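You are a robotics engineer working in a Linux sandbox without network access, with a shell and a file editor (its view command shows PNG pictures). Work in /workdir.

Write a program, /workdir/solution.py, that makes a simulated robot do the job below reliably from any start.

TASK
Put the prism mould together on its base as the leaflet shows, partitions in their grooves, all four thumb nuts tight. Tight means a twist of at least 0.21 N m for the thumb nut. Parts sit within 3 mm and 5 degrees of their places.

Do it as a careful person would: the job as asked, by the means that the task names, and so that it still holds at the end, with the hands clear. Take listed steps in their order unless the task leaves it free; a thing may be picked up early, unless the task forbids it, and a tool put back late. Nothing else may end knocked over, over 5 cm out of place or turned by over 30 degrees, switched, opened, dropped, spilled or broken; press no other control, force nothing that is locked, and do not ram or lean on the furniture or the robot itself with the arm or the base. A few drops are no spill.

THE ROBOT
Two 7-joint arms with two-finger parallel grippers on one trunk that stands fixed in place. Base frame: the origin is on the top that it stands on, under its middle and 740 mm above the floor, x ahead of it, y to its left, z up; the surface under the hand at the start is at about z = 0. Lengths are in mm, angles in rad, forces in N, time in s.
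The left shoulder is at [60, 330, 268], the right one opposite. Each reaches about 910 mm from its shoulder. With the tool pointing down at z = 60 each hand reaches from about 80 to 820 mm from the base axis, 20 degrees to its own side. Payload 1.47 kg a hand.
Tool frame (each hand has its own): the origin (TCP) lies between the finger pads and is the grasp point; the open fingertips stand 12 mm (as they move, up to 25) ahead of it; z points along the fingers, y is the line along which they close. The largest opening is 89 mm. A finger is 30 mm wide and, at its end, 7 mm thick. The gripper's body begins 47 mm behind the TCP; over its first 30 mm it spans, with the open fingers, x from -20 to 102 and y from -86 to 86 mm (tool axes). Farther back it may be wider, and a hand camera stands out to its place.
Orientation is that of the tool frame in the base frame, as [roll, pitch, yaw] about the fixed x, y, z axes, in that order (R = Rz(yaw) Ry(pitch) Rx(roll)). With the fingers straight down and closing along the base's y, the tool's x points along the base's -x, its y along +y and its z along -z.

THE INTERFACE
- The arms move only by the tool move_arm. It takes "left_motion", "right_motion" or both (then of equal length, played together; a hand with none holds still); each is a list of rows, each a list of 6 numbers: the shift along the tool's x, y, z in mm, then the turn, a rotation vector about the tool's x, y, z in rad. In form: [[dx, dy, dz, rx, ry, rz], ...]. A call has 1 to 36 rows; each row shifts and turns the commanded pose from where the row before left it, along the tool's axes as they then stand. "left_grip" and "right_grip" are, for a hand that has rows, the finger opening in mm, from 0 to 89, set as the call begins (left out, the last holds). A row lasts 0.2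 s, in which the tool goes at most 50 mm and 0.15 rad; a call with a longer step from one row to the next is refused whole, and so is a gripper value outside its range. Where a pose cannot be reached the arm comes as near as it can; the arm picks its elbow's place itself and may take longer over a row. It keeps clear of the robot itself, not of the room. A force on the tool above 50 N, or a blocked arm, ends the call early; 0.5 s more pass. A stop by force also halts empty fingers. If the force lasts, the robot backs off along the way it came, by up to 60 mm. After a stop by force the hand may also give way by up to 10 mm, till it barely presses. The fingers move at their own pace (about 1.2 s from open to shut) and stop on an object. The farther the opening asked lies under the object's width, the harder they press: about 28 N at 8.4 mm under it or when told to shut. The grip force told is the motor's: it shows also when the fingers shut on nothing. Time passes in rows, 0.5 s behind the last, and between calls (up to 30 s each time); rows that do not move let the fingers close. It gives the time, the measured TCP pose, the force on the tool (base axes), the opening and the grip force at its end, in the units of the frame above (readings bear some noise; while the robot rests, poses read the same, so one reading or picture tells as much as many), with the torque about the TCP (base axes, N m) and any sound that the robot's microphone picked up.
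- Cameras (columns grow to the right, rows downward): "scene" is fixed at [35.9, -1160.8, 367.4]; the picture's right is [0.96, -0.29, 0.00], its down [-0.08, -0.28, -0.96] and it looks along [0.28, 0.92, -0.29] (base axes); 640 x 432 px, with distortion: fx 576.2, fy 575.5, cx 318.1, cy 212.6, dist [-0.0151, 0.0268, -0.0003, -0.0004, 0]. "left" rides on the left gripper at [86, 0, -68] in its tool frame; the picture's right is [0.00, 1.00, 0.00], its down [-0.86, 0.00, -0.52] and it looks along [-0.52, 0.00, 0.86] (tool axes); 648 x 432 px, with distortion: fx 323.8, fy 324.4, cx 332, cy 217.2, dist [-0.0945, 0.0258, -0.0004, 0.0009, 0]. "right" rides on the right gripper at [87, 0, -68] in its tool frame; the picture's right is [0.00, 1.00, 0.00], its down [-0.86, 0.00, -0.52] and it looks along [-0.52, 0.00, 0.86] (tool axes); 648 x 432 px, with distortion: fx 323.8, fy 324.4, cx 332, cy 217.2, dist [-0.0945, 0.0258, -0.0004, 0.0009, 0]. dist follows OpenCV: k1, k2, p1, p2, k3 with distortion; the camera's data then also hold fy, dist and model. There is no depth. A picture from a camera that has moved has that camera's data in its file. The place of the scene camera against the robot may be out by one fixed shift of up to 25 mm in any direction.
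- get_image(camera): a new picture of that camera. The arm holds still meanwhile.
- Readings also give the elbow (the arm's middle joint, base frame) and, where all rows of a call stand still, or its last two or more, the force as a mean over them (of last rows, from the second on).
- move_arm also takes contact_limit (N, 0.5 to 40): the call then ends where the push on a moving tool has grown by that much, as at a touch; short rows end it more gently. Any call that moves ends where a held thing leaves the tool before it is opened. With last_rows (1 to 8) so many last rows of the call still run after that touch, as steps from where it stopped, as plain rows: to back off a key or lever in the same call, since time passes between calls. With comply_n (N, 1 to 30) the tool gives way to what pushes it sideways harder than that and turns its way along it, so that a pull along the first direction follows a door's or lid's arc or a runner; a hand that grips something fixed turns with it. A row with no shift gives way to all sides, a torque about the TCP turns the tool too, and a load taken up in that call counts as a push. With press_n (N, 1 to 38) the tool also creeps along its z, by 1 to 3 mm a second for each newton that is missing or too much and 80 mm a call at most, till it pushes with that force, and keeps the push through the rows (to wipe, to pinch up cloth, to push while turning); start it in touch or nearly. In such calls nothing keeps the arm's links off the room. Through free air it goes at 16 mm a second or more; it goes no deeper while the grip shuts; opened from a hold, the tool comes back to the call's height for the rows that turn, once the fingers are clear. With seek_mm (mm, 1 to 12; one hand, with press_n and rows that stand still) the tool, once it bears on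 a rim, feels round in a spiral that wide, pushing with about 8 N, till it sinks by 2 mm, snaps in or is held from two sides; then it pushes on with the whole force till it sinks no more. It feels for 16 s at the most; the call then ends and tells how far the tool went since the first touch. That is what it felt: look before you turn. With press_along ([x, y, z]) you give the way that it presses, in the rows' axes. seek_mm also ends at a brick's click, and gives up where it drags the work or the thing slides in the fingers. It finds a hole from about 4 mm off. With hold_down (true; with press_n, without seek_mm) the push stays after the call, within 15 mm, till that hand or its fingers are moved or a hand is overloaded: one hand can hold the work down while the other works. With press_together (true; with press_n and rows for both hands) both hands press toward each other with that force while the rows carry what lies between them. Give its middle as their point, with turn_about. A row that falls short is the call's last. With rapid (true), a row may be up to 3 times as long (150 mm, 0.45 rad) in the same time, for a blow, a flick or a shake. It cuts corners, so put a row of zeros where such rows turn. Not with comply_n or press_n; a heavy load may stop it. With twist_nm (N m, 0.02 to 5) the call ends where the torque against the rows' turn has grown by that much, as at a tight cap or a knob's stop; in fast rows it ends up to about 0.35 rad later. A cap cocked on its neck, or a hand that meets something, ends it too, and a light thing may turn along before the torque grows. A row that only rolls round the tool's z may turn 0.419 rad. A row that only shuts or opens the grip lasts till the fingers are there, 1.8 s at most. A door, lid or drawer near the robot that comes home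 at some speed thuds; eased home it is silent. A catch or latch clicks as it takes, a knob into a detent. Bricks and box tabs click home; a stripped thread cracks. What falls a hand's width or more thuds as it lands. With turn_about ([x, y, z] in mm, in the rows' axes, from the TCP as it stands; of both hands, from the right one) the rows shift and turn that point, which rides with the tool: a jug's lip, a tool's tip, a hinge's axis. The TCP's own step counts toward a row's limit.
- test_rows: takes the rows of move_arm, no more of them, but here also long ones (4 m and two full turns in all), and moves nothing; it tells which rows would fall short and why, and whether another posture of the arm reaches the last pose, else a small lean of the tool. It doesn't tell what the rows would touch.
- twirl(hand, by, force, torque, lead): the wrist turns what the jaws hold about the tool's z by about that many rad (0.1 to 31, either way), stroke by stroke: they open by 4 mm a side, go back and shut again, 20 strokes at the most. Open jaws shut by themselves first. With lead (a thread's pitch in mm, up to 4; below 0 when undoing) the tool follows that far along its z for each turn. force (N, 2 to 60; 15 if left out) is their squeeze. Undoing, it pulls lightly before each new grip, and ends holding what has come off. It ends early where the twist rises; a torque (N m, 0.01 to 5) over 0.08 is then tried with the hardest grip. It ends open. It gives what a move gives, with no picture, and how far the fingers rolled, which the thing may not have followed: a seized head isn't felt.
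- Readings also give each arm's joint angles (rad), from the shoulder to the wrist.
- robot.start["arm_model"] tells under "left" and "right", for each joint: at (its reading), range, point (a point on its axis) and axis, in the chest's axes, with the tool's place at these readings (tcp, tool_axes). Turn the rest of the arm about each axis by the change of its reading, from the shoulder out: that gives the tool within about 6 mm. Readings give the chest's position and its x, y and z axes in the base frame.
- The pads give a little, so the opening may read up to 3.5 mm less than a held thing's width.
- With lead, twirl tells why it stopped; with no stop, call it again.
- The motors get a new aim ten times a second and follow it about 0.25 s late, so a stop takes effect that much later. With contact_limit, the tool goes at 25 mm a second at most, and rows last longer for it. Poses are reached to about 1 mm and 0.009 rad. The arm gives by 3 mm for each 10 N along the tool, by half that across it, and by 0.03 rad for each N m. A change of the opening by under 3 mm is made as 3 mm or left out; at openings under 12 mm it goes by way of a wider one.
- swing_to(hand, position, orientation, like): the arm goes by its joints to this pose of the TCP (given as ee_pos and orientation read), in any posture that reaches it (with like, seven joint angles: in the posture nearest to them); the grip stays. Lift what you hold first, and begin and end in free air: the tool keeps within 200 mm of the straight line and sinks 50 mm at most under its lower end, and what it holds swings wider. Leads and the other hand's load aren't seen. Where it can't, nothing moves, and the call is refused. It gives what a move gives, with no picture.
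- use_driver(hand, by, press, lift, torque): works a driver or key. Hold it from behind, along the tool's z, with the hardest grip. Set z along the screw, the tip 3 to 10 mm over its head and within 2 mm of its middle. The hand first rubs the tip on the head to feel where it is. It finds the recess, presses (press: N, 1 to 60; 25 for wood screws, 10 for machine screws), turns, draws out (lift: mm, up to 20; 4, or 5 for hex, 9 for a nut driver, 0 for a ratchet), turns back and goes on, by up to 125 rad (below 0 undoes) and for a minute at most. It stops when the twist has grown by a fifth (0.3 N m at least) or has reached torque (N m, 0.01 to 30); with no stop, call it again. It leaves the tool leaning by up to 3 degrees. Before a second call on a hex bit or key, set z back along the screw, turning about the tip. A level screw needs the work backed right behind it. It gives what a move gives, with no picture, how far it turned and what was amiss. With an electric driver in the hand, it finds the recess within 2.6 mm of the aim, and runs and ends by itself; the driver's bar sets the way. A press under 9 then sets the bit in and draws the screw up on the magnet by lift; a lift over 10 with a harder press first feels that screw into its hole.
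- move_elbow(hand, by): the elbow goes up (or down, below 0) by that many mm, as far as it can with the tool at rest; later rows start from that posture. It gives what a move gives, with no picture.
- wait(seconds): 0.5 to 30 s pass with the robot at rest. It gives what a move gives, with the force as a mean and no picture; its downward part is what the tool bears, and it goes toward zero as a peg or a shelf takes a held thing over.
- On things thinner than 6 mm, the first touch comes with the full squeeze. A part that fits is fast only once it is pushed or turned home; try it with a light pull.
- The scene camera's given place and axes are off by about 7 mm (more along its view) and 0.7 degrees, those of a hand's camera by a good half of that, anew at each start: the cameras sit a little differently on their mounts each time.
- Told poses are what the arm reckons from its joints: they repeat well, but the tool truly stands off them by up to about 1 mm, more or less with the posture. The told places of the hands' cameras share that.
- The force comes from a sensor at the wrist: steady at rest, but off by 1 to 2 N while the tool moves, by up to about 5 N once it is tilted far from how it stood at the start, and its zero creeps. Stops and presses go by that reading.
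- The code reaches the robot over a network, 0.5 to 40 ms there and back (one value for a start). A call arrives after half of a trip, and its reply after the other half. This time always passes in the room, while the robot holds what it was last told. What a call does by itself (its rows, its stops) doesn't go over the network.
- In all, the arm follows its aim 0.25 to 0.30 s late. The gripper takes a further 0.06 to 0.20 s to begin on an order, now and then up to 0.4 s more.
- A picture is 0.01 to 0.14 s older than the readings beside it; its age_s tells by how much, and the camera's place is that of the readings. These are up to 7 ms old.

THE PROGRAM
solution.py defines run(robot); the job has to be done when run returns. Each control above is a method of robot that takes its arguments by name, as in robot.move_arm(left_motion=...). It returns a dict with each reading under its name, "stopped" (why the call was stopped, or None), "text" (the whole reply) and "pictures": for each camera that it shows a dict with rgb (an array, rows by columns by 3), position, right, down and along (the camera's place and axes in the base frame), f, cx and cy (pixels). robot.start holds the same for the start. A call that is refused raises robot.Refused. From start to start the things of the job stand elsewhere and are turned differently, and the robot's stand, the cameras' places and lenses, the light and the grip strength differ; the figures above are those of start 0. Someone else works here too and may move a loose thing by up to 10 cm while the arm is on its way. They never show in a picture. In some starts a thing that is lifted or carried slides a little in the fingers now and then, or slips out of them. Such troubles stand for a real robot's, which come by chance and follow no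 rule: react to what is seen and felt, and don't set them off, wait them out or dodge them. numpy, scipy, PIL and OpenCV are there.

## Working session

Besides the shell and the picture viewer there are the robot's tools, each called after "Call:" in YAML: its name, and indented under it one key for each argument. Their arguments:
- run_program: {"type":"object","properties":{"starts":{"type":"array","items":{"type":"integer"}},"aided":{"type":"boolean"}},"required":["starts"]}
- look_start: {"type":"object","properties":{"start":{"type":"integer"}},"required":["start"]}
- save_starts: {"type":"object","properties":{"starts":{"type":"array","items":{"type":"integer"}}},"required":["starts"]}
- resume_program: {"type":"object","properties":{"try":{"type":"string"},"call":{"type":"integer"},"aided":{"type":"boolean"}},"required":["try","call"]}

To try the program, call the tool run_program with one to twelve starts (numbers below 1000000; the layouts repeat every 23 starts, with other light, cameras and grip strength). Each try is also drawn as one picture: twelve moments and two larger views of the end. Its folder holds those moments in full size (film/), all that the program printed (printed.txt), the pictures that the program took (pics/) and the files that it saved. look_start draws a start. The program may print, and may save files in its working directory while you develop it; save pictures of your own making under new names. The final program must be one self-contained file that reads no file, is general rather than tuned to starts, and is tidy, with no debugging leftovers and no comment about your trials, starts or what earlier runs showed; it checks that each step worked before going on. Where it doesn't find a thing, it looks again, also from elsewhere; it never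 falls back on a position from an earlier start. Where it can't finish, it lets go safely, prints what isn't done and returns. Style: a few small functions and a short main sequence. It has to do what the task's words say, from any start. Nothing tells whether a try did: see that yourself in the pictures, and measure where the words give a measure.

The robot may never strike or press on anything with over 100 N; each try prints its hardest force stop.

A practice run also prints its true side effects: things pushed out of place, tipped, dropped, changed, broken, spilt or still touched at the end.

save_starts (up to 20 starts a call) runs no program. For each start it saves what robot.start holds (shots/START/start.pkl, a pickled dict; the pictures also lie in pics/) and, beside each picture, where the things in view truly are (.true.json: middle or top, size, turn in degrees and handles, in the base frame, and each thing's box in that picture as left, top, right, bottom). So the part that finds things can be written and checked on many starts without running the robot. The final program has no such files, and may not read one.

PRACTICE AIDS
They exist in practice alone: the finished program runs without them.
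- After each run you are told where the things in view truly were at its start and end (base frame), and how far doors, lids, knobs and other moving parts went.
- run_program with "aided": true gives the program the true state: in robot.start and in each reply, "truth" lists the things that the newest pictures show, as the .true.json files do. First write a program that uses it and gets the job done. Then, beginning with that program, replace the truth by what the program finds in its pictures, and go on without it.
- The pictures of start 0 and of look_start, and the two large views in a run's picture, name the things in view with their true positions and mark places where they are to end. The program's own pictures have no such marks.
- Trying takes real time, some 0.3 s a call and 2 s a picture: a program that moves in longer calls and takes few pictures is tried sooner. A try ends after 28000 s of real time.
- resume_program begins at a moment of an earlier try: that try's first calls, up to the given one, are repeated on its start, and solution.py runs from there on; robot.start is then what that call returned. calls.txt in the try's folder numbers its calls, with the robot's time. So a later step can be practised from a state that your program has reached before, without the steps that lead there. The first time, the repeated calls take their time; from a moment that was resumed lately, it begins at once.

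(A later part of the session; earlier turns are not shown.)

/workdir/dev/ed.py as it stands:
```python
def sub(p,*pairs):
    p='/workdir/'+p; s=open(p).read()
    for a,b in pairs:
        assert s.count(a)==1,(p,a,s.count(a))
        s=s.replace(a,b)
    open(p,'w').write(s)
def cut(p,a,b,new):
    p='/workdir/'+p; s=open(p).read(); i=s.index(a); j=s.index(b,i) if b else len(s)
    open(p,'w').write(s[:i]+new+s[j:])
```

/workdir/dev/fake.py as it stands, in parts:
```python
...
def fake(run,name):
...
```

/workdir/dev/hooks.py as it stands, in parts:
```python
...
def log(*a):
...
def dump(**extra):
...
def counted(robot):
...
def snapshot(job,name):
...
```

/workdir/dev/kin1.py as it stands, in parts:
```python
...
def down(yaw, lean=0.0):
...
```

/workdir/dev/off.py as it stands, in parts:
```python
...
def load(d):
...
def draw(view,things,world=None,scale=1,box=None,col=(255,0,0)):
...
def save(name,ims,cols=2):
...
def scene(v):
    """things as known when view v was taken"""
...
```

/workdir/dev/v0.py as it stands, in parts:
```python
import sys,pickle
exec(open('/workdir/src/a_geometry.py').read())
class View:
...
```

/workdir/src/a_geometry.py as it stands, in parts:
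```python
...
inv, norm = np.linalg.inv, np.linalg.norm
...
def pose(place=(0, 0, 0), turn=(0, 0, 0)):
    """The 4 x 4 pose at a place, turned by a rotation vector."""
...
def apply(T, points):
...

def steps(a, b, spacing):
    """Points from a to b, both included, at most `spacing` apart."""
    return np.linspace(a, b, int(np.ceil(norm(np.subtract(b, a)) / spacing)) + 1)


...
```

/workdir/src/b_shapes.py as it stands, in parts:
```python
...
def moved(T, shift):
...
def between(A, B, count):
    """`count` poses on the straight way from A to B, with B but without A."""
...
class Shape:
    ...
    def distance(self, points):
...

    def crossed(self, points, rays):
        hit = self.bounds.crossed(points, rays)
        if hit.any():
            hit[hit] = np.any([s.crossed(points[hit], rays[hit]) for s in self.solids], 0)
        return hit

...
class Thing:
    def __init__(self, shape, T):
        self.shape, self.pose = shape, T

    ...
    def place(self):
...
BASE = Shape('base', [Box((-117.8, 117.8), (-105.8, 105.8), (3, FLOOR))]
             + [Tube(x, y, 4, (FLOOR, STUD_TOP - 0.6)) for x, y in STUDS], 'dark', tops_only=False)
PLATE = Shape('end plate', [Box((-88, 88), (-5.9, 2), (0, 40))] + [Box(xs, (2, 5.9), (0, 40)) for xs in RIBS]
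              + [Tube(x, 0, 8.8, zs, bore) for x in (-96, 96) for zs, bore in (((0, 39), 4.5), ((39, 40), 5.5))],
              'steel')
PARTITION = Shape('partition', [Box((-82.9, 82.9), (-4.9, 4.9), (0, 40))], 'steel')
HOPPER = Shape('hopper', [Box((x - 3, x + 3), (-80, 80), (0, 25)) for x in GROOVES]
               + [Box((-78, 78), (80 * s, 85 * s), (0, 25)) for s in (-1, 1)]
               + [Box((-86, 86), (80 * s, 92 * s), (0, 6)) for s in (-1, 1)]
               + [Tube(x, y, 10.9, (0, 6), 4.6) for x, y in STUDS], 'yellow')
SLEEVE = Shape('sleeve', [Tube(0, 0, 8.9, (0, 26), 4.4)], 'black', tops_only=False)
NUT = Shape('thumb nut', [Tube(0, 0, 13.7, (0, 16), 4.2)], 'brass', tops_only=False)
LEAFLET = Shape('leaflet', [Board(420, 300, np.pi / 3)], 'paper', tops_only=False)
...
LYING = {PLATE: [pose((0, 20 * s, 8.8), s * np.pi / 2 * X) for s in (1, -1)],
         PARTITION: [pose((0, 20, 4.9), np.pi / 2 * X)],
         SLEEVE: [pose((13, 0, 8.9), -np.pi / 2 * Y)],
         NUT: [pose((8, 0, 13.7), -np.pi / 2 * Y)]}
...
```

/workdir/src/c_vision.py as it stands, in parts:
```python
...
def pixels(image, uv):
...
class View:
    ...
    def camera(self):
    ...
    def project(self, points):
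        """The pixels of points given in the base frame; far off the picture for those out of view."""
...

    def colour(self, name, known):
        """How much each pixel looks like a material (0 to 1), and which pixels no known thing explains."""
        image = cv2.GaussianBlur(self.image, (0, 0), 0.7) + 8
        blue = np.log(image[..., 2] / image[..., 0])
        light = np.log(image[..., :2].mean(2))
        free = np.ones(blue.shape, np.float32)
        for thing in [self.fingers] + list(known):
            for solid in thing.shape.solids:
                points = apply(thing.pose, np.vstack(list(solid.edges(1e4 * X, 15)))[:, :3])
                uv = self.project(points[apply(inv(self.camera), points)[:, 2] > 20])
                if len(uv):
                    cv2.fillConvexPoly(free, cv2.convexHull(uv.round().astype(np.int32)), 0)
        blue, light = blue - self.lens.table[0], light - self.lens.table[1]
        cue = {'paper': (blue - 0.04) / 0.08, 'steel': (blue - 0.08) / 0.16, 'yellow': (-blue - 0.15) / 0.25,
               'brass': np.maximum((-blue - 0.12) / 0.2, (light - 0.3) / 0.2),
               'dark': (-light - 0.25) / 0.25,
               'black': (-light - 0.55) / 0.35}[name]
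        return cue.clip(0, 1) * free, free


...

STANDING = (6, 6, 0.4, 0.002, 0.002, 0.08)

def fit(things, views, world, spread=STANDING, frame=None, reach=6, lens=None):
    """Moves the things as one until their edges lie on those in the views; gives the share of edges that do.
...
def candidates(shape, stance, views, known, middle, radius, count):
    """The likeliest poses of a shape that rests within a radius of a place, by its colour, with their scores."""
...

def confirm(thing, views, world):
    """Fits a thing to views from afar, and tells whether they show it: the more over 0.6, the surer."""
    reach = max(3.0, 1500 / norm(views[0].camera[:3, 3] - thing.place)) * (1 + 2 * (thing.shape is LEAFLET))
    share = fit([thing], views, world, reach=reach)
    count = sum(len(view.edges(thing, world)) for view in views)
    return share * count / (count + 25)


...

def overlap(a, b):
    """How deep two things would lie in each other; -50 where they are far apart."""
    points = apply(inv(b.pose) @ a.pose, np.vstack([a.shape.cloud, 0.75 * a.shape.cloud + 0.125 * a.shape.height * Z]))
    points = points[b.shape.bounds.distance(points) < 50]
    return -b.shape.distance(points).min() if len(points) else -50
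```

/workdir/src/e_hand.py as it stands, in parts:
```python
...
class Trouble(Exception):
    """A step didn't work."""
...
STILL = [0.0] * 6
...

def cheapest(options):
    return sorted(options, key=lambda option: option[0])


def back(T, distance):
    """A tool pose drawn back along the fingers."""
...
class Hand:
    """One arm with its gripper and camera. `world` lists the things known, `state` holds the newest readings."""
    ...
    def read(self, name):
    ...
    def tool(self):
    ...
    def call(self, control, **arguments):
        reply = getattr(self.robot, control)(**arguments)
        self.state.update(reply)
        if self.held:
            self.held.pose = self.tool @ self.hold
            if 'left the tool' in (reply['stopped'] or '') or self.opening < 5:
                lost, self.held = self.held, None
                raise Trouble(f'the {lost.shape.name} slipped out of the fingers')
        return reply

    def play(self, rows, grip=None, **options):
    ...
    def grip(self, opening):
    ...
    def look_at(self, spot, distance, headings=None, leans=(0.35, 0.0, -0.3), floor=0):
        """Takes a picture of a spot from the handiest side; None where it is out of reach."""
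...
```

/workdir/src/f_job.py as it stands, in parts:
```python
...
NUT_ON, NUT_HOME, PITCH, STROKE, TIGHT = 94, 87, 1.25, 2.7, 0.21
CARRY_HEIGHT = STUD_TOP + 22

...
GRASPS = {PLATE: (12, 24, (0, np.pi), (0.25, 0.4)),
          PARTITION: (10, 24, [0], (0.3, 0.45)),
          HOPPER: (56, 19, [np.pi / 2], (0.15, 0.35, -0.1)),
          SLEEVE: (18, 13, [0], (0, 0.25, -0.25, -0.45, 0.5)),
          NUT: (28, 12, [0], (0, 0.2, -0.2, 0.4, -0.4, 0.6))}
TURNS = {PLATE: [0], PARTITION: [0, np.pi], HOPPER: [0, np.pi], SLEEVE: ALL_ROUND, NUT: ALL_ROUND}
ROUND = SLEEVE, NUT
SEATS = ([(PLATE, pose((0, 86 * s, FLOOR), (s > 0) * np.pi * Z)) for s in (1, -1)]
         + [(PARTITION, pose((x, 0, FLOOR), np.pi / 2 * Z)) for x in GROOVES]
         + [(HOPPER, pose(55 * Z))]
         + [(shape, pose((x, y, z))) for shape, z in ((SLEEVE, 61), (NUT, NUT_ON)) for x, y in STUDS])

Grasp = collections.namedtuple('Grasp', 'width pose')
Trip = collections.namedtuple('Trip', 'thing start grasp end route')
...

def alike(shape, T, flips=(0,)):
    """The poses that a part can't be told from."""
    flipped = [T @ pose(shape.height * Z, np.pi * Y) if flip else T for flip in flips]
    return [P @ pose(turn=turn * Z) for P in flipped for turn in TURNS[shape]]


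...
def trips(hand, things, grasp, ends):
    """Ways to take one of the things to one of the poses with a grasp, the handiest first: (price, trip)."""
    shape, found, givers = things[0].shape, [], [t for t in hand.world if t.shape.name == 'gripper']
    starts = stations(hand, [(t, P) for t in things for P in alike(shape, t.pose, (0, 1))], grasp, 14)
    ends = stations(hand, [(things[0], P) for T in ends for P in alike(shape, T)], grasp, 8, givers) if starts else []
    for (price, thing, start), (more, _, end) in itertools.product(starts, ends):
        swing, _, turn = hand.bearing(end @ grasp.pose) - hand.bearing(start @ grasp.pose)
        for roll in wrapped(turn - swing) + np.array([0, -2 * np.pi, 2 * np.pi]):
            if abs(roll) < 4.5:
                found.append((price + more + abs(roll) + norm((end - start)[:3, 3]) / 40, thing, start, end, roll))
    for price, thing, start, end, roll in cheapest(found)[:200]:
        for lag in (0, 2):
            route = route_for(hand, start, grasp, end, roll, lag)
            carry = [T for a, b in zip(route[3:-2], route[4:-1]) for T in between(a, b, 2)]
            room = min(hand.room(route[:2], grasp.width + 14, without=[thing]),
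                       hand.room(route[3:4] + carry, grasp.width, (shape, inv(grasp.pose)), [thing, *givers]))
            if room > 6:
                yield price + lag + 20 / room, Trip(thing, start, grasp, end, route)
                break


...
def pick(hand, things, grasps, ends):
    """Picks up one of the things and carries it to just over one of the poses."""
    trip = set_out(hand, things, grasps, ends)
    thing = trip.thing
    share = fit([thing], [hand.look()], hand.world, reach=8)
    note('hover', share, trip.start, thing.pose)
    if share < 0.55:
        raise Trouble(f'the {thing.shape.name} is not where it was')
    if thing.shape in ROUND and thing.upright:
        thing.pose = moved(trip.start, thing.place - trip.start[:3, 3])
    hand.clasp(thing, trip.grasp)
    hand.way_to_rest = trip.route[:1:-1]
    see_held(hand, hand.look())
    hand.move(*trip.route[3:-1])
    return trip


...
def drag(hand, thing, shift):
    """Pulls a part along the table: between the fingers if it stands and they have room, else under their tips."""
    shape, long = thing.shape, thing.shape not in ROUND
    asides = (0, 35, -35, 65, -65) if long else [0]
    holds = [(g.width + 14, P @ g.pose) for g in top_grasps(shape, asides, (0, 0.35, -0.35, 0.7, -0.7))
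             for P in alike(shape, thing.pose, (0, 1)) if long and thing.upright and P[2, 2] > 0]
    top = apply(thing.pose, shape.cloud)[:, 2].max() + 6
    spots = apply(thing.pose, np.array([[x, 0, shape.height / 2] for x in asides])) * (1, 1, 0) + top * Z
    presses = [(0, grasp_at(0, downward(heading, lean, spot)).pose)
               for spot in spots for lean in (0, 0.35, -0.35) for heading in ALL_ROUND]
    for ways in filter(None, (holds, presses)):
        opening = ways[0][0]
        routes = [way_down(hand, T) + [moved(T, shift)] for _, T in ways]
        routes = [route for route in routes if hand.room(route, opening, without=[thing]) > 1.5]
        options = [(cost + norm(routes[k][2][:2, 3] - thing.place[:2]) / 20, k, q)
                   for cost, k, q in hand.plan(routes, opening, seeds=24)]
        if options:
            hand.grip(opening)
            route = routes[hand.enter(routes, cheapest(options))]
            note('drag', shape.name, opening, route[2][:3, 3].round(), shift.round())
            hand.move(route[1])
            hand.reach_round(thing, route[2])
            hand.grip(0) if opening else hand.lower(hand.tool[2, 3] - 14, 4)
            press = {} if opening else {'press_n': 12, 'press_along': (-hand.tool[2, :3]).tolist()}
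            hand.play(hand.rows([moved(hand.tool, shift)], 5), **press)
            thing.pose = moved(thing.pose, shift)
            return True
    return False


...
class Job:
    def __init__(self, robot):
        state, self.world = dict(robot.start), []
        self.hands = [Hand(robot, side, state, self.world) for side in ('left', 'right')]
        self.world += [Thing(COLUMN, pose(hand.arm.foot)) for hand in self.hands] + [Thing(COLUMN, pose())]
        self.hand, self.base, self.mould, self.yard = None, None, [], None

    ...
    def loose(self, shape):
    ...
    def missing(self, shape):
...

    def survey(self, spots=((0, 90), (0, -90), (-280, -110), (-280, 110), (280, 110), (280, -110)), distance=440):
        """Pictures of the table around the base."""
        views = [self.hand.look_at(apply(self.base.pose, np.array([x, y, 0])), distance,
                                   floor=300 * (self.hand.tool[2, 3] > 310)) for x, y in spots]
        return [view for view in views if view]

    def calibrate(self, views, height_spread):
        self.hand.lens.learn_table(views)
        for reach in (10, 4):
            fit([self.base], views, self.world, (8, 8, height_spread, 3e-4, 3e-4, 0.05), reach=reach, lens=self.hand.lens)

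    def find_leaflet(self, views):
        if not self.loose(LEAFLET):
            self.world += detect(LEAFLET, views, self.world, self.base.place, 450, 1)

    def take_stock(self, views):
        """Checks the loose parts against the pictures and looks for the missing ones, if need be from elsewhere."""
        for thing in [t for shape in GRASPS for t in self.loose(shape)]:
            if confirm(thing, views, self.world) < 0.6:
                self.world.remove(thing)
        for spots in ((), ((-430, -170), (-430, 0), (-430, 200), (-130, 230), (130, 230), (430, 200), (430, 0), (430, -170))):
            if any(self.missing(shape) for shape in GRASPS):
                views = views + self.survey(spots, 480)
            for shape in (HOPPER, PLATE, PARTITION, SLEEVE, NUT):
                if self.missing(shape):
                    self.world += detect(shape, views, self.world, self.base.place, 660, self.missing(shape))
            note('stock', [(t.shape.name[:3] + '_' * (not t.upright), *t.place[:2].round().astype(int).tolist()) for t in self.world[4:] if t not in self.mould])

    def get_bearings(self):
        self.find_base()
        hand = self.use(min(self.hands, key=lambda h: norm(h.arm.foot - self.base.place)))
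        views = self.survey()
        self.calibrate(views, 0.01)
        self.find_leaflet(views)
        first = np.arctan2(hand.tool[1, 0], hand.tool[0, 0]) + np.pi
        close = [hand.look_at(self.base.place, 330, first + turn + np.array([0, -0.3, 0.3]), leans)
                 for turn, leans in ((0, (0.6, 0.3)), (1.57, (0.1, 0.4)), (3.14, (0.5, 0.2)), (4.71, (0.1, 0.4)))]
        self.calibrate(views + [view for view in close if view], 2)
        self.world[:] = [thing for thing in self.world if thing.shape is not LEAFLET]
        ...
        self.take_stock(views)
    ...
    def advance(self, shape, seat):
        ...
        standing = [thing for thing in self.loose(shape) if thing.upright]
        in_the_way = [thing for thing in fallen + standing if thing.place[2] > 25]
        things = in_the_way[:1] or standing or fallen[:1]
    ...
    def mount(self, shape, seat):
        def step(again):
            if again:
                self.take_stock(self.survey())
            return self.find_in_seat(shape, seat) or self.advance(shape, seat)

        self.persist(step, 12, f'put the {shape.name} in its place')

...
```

```bash
cd /workdir; python3 - <<'E'
exec(open('dev/ed.py').read())
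sub('src/c_vision.py',('''    def colour(self, name, known):
        """How much each pixel looks like a material (0 to 1), and which pixels no known thing explains."""
        image = cv2.GaussianBlur(self.image, (0, 0), 0.7) + 8
        blue = np.log(image[..., 2] / image[..., 0])
        light = np.log(image[..., :2].mean(2))
        free = np.ones(blue.shape, np.float32)
        for thing in [self.fingers] + list(known):
            for solid in thing.shape.solids:
                points = apply(thing.pose, np.vstack(list(solid.edges(1e4 * X, 15)))[:, :3])
                uv = self.project(points[apply(inv(self.camera), points)[:, 2] > 20])
                if len(uv):
                    cv2.fillConvexPoly(free, cv2.convexHull(uv.round().astype(np.int32)), 0)
        blue, light = blue - self.lens.table[0], light - self.lens.table[1]
''','''    def free_of(self, things):
        """1 for the pixels that show neither one of the things nor the fingers, else 0."""
        free = np.ones(self.image.shape[:2], np.float32)
        for thing in [self.fingers] + things:
            for solid in thing.shape.solids:
                points = apply(thing.pose, np.vstack(list(solid.edges(1e4 * X, 15)))[:, :3])
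                uv = self.project(points[apply(inv(self.camera), points)[:, 2] > 20])
                if len(uv):
                    cv2.fillConvexPoly(free, cv2.convexHull(uv.round().astype(np.int32)), 0)
        return free

    def strange_edges(self, known):
        """How far each pixel lies from an edge that no known thing explains."""
        edges = cv2.Canny(self.image.astype(np.uint8), 30, 70, L2gradient=True)
        edges[cv2.erode(self.free_of([t for t in known if t.shape is LEAFLET]), np.ones((7, 7))) == 0] = 0
        for thing in known:
            for uv in self.project(apply(thing.pose, self.edges(thing, known)[:, :3])):
                cv2.circle(edges, uv.round().astype(int).tolist(), 3, 0, -1)
        return cv2.distanceTransform(255 - edges, cv2.DIST_L2, 3)

    def colour(self, name, known):
        """How much each pixel looks like a material (0 to 1), and which pixels no known thing explains."""
        image, free = cv2.GaussianBlur(self.image, (0, 0), 0.7) + 8, self.free_of(known)
        blue = np.log(image[..., 2] / image[..., 0]) - self.lens.table[0]
        light = np.log(image[..., :2].mean(2)) - self.lens.table[1]
'''))
E
cat > t14.py <<'E'
exec(open('dev/off.py').read())
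D,V=load(sys.argv[1]); ks=eval(sys.argv[2]); W,_=scene(V[ks[-1]+int(sys.argv[3])]); 
ims=[]
for k in ks:
    d=V[k].strange_edges(W); im=V[k].data['rgb'].copy(); im[d==0]=(255,0,0); ims.append(im)
save('a',ims,2)
E
python3 t14.py 027_start15 [14,15,17,34] 0
```

```text
(no output)
```

View /workdir/v/a.png

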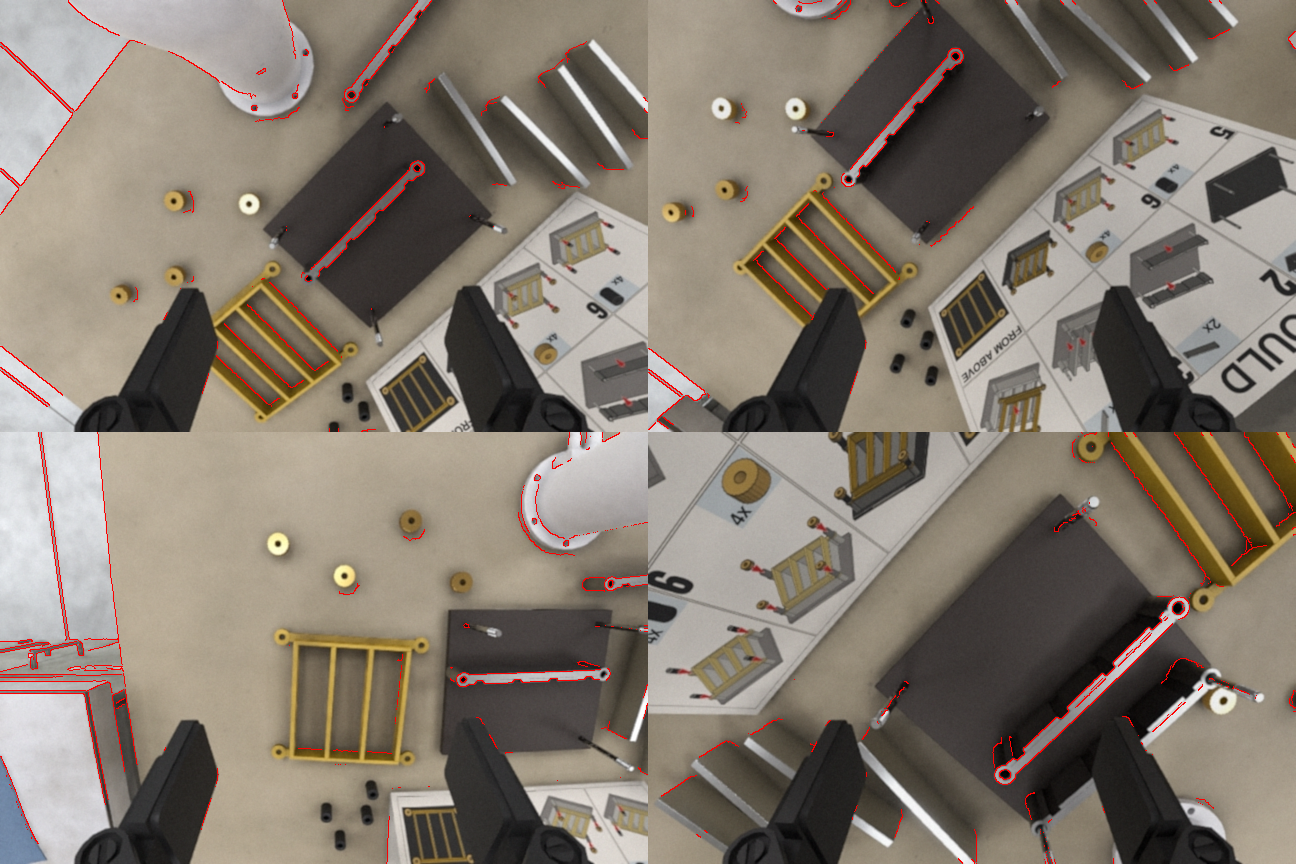

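```bash
cd /workdir; python3 - <<'E'
exec(open('dev/ed.py').read())
cut('src/c_vision.py','def confirm(thing','def overlap(a, b)','''def by_colour(shape, views, known, middle, radius, count):
    """Poses at which parts of a shape may stand or lie on the table."""
    for stance in [pose()] + LYING.get(shape, []):
        for _, T in candidates(shape, stance, views, known, middle, radius, count + 6):
            yield T
            if shape in (SLEEVE, NUT):
                yield from (moved(T, 4.5 * way) for way in (X, Y, -X, -Y))
            elif shape is PLATE and not stance[2, 3]:
                yield T @ pose(turn=np.pi * Z)


def by_edges(shape, views, known, middle):
    """Poses at which a part may rest near a place, also on other things or aslant: those on unexplained edges."""
    rng, corner = np.random.default_rng(0), middle * (1, 1, 0) - (240, 240, 6)
    grid = corner + 3 * np.mgrid[:161, :161, :48].reshape(3, 161, -1).transpose(1, 2, 0)
    near = sum(pixels(1 / (1 + (view.strange_edges(known) / 2.5) ** 2), view.project(grid)) for view in views)
    near = np.pad(near.reshape(161, 161, 48)[1:-1, 1:-1, 1:-1], 1)

    def scores(guesses):
        turns = Rotation.from_euler('xyz', guesses[:, 3:]).as_matrix()
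        cells = (((points - centre) @ turns.transpose(0, 2, 1) + guesses[:, None, :3]) / 3).round().astype(int)
        return near.take(np.ravel_multi_index(cells.T, near.shape, mode='clip')).mean(0)

    for stance in [pose()] + LYING.get(shape, []):
        points = apply(stance, rng.permutation(shape.edges(apply(inv(stance), 1e4 * Z), not stance[2, 3]))[:80, :3])
        centre, best = points.mean(0), np.empty((0, 6))
        for _ in range(15):
            guesses = rng.uniform((110, 110, 6, -0.7, -0.4, 0), (370, 370, 120, 0.7, 0.4, 2 * np.pi), (20000, 6))
            best = np.vstack([best, guesses[np.argsort(-scores(guesses))[:20]]])
        for size in np.geomspace(1, 0.1, 16):
            guesses = best + size * rng.normal(0, (6, 6, 6, 0.2, 0.07, 0.07), (40, *best.shape))
            guesses[0] = best
            best = guesses[scores(guesses.reshape(-1, 6)).reshape(40, -1).argmax(0), np.arange(len(best))]
        for guess in best[np.argsort(-scores(best))[:12]]:
            yield pose(corner + guess[:3], Rotation.from_euler('xyz', guess[3:]).as_rotvec()) @ moved(stance, -centre)


def confirm(thing, views, world, spread=STANDING):
    """Fits a thing to views from afar, and tells whether they show it: the more over 0.6, the surer."""
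    reach = max(3.0, 1500 / norm(views[0].camera[:3, 3] - thing.place)) * (1 + 2 * (thing.shape is LEAFLET))
    share = fit([thing], views, world, spread, reach=reach)
    count = sum(len(view.edges(thing, world)) for view in views)
    return share * count / (count + 25)


def detect(shape, poses, views, world, count, spread=STANDING):
    """Up to `count` things of a shape that the views show near some of the poses, where no known thing is."""
    things, guesses = [], [Thing(shape, T) for T in poses]
    for doubt, thing in cheapest((-confirm(thing, views, world, spread), thing) for thing in guesses):
        if doubt < -0.6 and len(things) < count and all(overlap(thing, other) < 2 for other in world + things):
            things.append(thing)
    return things


''')
sub('src/c_vision.py',('STANDING = (6, 6, 0.4, 0.002, 0.002, 0.08)','STANDING, ASLANT = (6, 6, 0.4, 0.002, 0.002, 0.08), (4, 4, 4, 0.08, 0.08, 0.08)'))
sub('src/e_hand.py',('''def cheapest(options):
    return sorted(options, key=lambda option: option[0])


''',''))
sub('src/a_geometry.py',('''def steps(a, b''','''def cheapest(options):
    return sorted(options, key=lambda option: option[0])


def steps(a, b'''))
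E
cat > t15.py <<'E'
exec(open('dev/off.py').read())
D,V=load(sys.argv[1]); ks=eval(sys.argv[2]); W,_=scene(V[int(sys.argv[3])]); shape=globals()[sys.argv[4]]; mid=np.array(eval(sys.argv[5]),float)
vs=[V[k] for k in ks]; t=time.time()
P=list(by_edges(shape,vs,W,mid)); print(time.time()-t)
for T in P:
    th=Thing(shape,T); c=confirm(th,vs,W,ASLANT)
    print('%.2f'%c,T[:3,3].round(),th.place.round(1),th.pose[2,:3],'ov %.1f'%max(overlap(th,o) for o in W))
F=detect(shape,P,vs,W,1,ASLANT); print(time.time()-t,[(f.place,f.pose[2,:3]) for f in F])
save('a',[draw(v,F,W) for v in vs],2)
E
python3 t15.py 027_start15 [14,15,17] 29 PLATE "(250,-370,100)"
```

```text
4.523611068725586
0.88 [ 282. -385.   14.] [ 287.4 -385.2   14.7] [-0.   -0.02  1.  ] ov -0.6
0.88 [ 287. -386.   14.] [ 289.  -385.2   14.7] [-0.    0.02  1.  ] ov -0.7
0.87 [ 284. -386.   14.] [ 288.  -385.2   14.7] [-0.  0.  1.] ov -0.8
0.88 [ 281. -385.   14.] [ 287.2 -385.2   14.7] [-0.   -0.02  1.  ] ov -0.6
0.87 [ 283. -385.   14.] [ 287.7 -385.2   14.7] [-0.   -0.01  1.  ] ov -0.7
0.87 [ 292. -386.   15.] [ 290.4 -385.2   14.9] [-0.    0.06  1.  ] ov -0.5
0.87 [ 291. -384.   14.] [ 290.  -385.2   14.8] [-0.    0.05  1.  ] ov -0.5
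0.87 [ 292. -386.   14.] [ 290.4 -385.2   14.9] [-0.    0.06  1.  ] ov -0.5
0.87 [ 292. -383.   14.] [ 290.4 -385.2   14.9] [-0.    0.06  1.  ] ov -0.5
0.88 [ 281. -384.   15.] [ 287.2 -385.2   14.7] [-0.   -0.02  1.  ] ov -0.6
0.88 [ 283. -386.   14.] [ 287.7 -385.2   14.7] [-0.   -0.01  1.  ] ov -0.7
0.86 [ 299. -385.   17.] [ 292.6 -385.2   15.2] [0.   0.12 0.99] ov -0.3
0.56 [ 286. -386.   62.] [ 287.8 -385.5   55.4] [-0.   -0.27 -0.96] ov 0.1
0.72 [ 294. -384.   23.] [ 291.3 -385.2   15.1] [ 0.   -0.08  1.  ] ov -0.4
0.71 [ 294. -384.   26.] [ 291.3 -385.1   15. ] [ 0.   -0.08  1.  ] ov -0.4
0.72 [ 295. -384.   21.] [ 291.9 -385.2   15.2] [ 0.  -0.1  1. ] ov -0.4
0.63 [ 286. -385.   63.] [ 287.9 -385.4   55. ] [-0.   -0.18 -0.98] ov 0.5
0.71 [ 295. -383.   23.] [ 291.7 -385.1   15.1] [ 0.   -0.09  1.  ] ov -0.4
0.63 [ 287. -385.   58.] [ 288.  -385.5   54.8] [-0.   -0.18 -0.98] ov 0.5
0.72 [ 293. -383.   24.] [ 290.9 -385.2   14.9] [ 0.   -0.07  1.  ] ov -0.4
0.87 [ 294. -384.   24.] [ 291.3 -385.2   15. ] [0.   0.08 1.  ] ov -0.5
0.72 [ 293. -383.   21.] [ 290.8 -385.2   15. ] [ 0.   -0.07  1.  ] ov -0.5
0.54 [ 283. -384.   70.] [ 282.5 -385.5   75.6] [ 0.01  0.25 -0.97] ov -19.1
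0.56 [ 287. -383.   58.] [ 287.9 -385.4   55.1] [-0.   -0.27 -0.96] ov 0.3
0.72 [ 296. -383.   18.] [ 292.5 -385.2   15.2] [ 0.   -0.11  0.99] ov -0.4
0.72 [ 295. -384.   17.] [ 291.9 -385.2   15.1] [ 0.  -0.1  1. ] ov -0.4
0.72 [ 296. -383.   18.] [ 292.2 -385.2   15.2] [ 0.   -0.11  0.99] ov -0.4
0.72 [ 295. -384.   18.] [ 291.5 -385.2   15.1] [ 0.   -0.09  1.  ] ov -0.4
0.72 [ 296. -382.   19.] [ 292.3 -385.2   15.2] [ 0.   -0.11  0.99] ov -0.4
0.73 [ 294. -386.   23.] [ 291.3 -385.2   15.1] [ 0.   -0.08  1.  ] ov -0.4
0.73 [ 294. -383.   19.] [ 291.6 -385.2   15.1] [ 0.   -0.09  1.  ] ov -0.4
0.73 [ 295. -384.   18.] [ 291.7 -385.2   15.1] [ 0.   -0.09  1.  ] ov -0.4
0.72 [ 296. -382.   17.] [ 292.3 -385.2   15.2] [ 0.   -0.11  0.99] ov -0.4
0.72 [ 295. -387.   24.] [ 291.9 -385.2   15.1] [ 0.  -0.1  1. ] ov -0.4
0.72 [ 296. -381.   16.] [ 292.1 -385.2   15.2] [ 0.   -0.1   0.99] ov -0.4
0.57 [ 295. -386.   24.] [ 296.4 -386.2   18.9] [-0.03 -0.23  0.97] ov -0.2
9.22559928894043 [(array([ 287.15, -385.17,   14.69]), array([-0.  , -0.02,  1.  ]))]
```

```bash
cd /workdir; python3 - <<'E'
exec(open('dev/ed.py').read())
sub('src/c_vision.py',('''        for guess in best[np.argsort(-scores(best))[:12]]:
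            yield pose(corner + guess[:3], Rotation.from_euler('xyz', guess[3:]).as_rotvec()) @ moved(stance, -centre)
''','''        for guess in best[np.argsort(-scores(best))[:16]]:
            T = pose(corner + guess[:3], Rotation.from_euler('xyz', guess[3:]).as_rotvec()) @ moved(stance, -centre)
            thing = Thing(shape, shape.flipped(T) if T[2, 2] < -0.5 else T)
            fit([thing], views, known, ASLANT, reach=3)
            yield thing.pose
'''),('''def confirm(thing, views, world, spread=STANDING):''','''def confirm(thing, views, world):'''),
('share = fit([thing], views, world, spread, reach=reach)','share = fit([thing], views, world, reach=reach)'))
cut('src/c_vision.py','def detect(shape','def overlap(a, b)','''def detect(shape, poses, views, world, count):
    """Up to `count` things of a shape that the views show near some of the poses; level ones are preferred."""
    found, things = [], []
    for thing in [Thing(shape, T) for T in poses]:
        sureness = confirm(thing, views, world)
        if sureness > 0.6:
            found.append((0.2 * np.sort(np.abs(thing.pose[2, :3]))[1] - sureness, thing))
    for _, thing in cheapest(found):
        if len(things) < count and all(overlap(thing, other) < 2 for other in world + things):
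            things.append(thing)
    return things


''')
sub('src/b_shapes.py',('''    def crossed(self, points, rays):
        hit''','''    def flipped(self, T):
        """The pose that fills the same room upside down."""
        return T @ pose(self.height * Z, np.pi * Y)

    def crossed(self, points, rays):
        hit'''),('self.shape, self.pose = shape, T','self.shape, self.pose, self.doubted = shape, T, False'))
sub('src/f_job.py',('''def alike(shape, T, flips=(0,)):
    """The poses that a part can't be told from."""
    flipped = [T @ pose(shape.height * Z, np.pi * Y) if flip else T for flip in flips]
    return [P @ pose(turn=turn * Z) for P in flipped for turn in TURNS[shape]]
''','''def alike(shape, T, either_way_up=False):
    """The poses that a part can't be told from."""
    return [P @ pose(turn=turn * Z) for P in [T] + either_way_up * [shape.flipped(T)] for turn in TURNS[shape]]
'''),('alike(shape, t.pose, (0, 1))','alike(shape, t.pose, True)'),('for P in alike(shape, thing.pose, (0, 1)) if long and thing.upright and P[2, 2] > 0]','for P in alike(shape, thing.pose) if long and thing.upright]'),
('''    if share < 0.55:
''','''    if share < 0.55:
        thing.doubted = True
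'''),
('self.hand, self.base, self.mould, self.yard = None, None, [], None','self.hand, self.base, self.mould, self.yard, self.last_seen = None, None, [], None, {}'),
("self.world += detect(LEAFLET, views, self.world, self.base.place, 450, 1)","self.world += detect(LEAFLET, by_colour(LEAFLET, views, self.world, self.base.place, 450, 1), views, self.world, 1)"),
('in_the_way = [thing for thing in fallen + standing if thing.place[2] > 25]','in_the_way = [thing for thing in fallen + standing if max(overlap(thing, part) for part in self.mould) > -4]'),
("        views = self.survey()\n        self.calibrate","        views = self.survey(self.base.pose, NEAR)\n        self.calibrate"),
("self.take_stock(self.survey())","self.take_stock(self.survey(self.base.pose, NEAR))"),
('''Grasp = collections''','''# Spots to look at, around the base or a lost part.
CLOSE = (100, 0), (0, 100), (-100, 0), (0, -100)
NEAR = (0, 90), (0, -90), (-280, -110), (-280, 110), (280, 110), (280, -110)
FAR = (-430, -170), (-430, 0), (-430, 200), (-130, 230), (130, 230), (430, 200), (430, 0), (430, -170)

Grasp = collections'''))
cut('src/f_job.py','    def survey(self','    def calibrate','''    def survey(self, middle, spots):
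        """Pictures of spots on the table around a pose, from high up."""
        views = [self.hand.look_at(apply(middle, np.array([x, y, 0])), 480 if spots is FAR else 440,
                                   floor=300 * (self.hand.tool[2, 3] > 310)) for x, y in spots]
        return [view for view in views if view]

''')
cut('src/f_job.py','    def take_stock(self','    def get_bearings','''    def search(self, shape, views):
        """Looks for the missing parts of a shape, and more closely where one was last seen."""
        poses, count = [], self.missing(shape)
        if shape in self.last_seen:
            close = self.survey(pose(self.last_seen[shape]), CLOSE)
            poses += by_edges(shape, close or views, self.world, self.last_seen[shape])
            views = close + views
        poses += by_colour(shape, views, self.world, self.base.place, 660, count)
        self.world += detect(shape, poses, views, self.world, count)

    def take_stock(self, views):
        """Checks the loose parts against the pictures and looks for the missing ones, if need be from elsewhere."""
        for thing in [t for shape in GRASPS for t in self.loose(shape)]:
            if thing.doubted or confirm(thing, views, self.world) < 0.6:
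                self.world.remove(thing)
                self.last_seen[thing.shape] = thing.place * (1, 1, 0)
        for spots in ((), FAR):
            if any(map(self.missing, GRASPS)):
                views = views + self.survey(self.base.pose, spots)
            for shape in filter(self.missing, (HOPPER, PLATE, PARTITION, SLEEVE, NUT)):
                self.search(shape, views)
            note('stock', [(t.shape.name[:3] + '_' * (not t.upright), *t.place[:2].round().astype(int).tolist(), *([round(t.place[2]), t.pose[2, :3]] if t.shape in self.last_seen else [])) for t in self.world[4:] if t not in self.mould])

''')
sub('src/e_hand.py',("                lost, self.held = self.held, None\n","                lost, self.held = self.held, None\n                lost.doubted = True\n"))
E
cat > dev/drop.py <<'E'
# dev only: opens the fingers part-way through a carry, to practise the recovery
import json as _js
def run(robot):
    job=Job(counted(robot)); job.get_bearings()
    rng=np.random.default_rng(int(abs(job.hand.lens.error[0,3])*1e4))
    done=set(); _move=Hand.move
    def move(self,*goals,grip=None):
        if self.held and len(goals)==8 and self is job.hand and plan.get(K[0]) and K[0] not in done:
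            done.add(K[0]); dense=[T for a,b in zip(goals,goals[1:]) for T in between(a,b,8)]
            near=[i for i,T in enumerate(dense) if BASE.bounds.distance(apply(inv(job.base.pose),(T@self.hold)[:3,3]*(1,1,0)+8*Z))<(30 if self.held.shape not in ROUND else 5) and norm((T-goals[-1])[:2,3])>12]
            i=rng.choice(near); _move(self,*goals[:i//8+1],dense[i])
            log('#### DROP',self.held.shape.name,self.held.place.round())
            self.grip(self.opening+12); lost,self.held=self.held,None; lost.doubted=True; self.play([STILL]*3); raise Trouble('dropped on purpose')
        return _move(self,*goals,grip=grip)
    Hand.move=move; K=[0]
    plan={int(rng.integers(0,2)):1,int(rng.integers(2,6)):1,6:1}
    try:
        for k,(shape,seat) in enumerate(SEATS[:7]):
            K[0]=k; snapshot(job,str(k)); job.mount(shape,seat)
        print('DONE')
    except Trouble as e: print('GAVE UP',e)
    finally: dump()
E
sed -i 's/self.persist(step, 12,/self.persist(step, TRIES,/' src/f_job.py; sed -i 's/^CARRY_HEIGHT = STUD_TOP + 22/CARRY_HEIGHT = STUD_TOP + 22\nTRIES = 12/' src/f_job.py; echo "TRIES=5" >> dev/drop.py
python3 build.py dev/hooks.py dev/drop.py && python3 -c "import solution"
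cat > t16.py <<'E'
exec(open('dev/fake.py').read())
D,V=load('027_start15'); job,robot=fake('027_start15','0'); W,_=scene(V[14]); job.world[:]=W; job.mould=[W[3]]; job.base=W[3]
for t in W: t.doubted = t.shape is PLATE and t.place[2]>50
Job.survey=lambda s,m,spots: V[14:18] if spots else []
def note(*a): print(*a)
t=time.time(); job.take_stock(V[14:20]); print(time.time()-t)
E
python3 t16.py
```

```text
stock [('lea', 483, -349), ('hop', 333, -626), ('end', 158, -187, -1, array([ 0., -0.,  1.])), ('par', 310, -200), ('par', 384, -146), ('par', 412, -22), ('par', 408, -78), ('sle', 516, -597), ('sle', 472, -590), ('sle', 562, -638), ('sle', 511, -659), ('thu', 160, -630), ('thu', 91, -545), ('thu', 168, -474), ('thu', 118, -715), ('end', 288, -385, 15, array([-0.  ,  0.01,  1.  ]))]
stock [('lea', 483, -349), ('hop', 333, -626), ('end', 158, -187, -1, array([ 0., -0.,  1.])), ('par', 310, -200), ('par', 384, -146), ('par', 412, -22), ('par', 408, -78), ('sle', 516, -597), ('sle', 472, -590), ('sle', 562, -638), ('sle', 511, -659), ('thu', 160, -630), ('thu', 91, -545), ('thu', 168, -474), ('thu', 118, -715), ('end', 288, -385, 15, array([-0.  ,  0.01,  1.  ]))]
26.194597244262695
```

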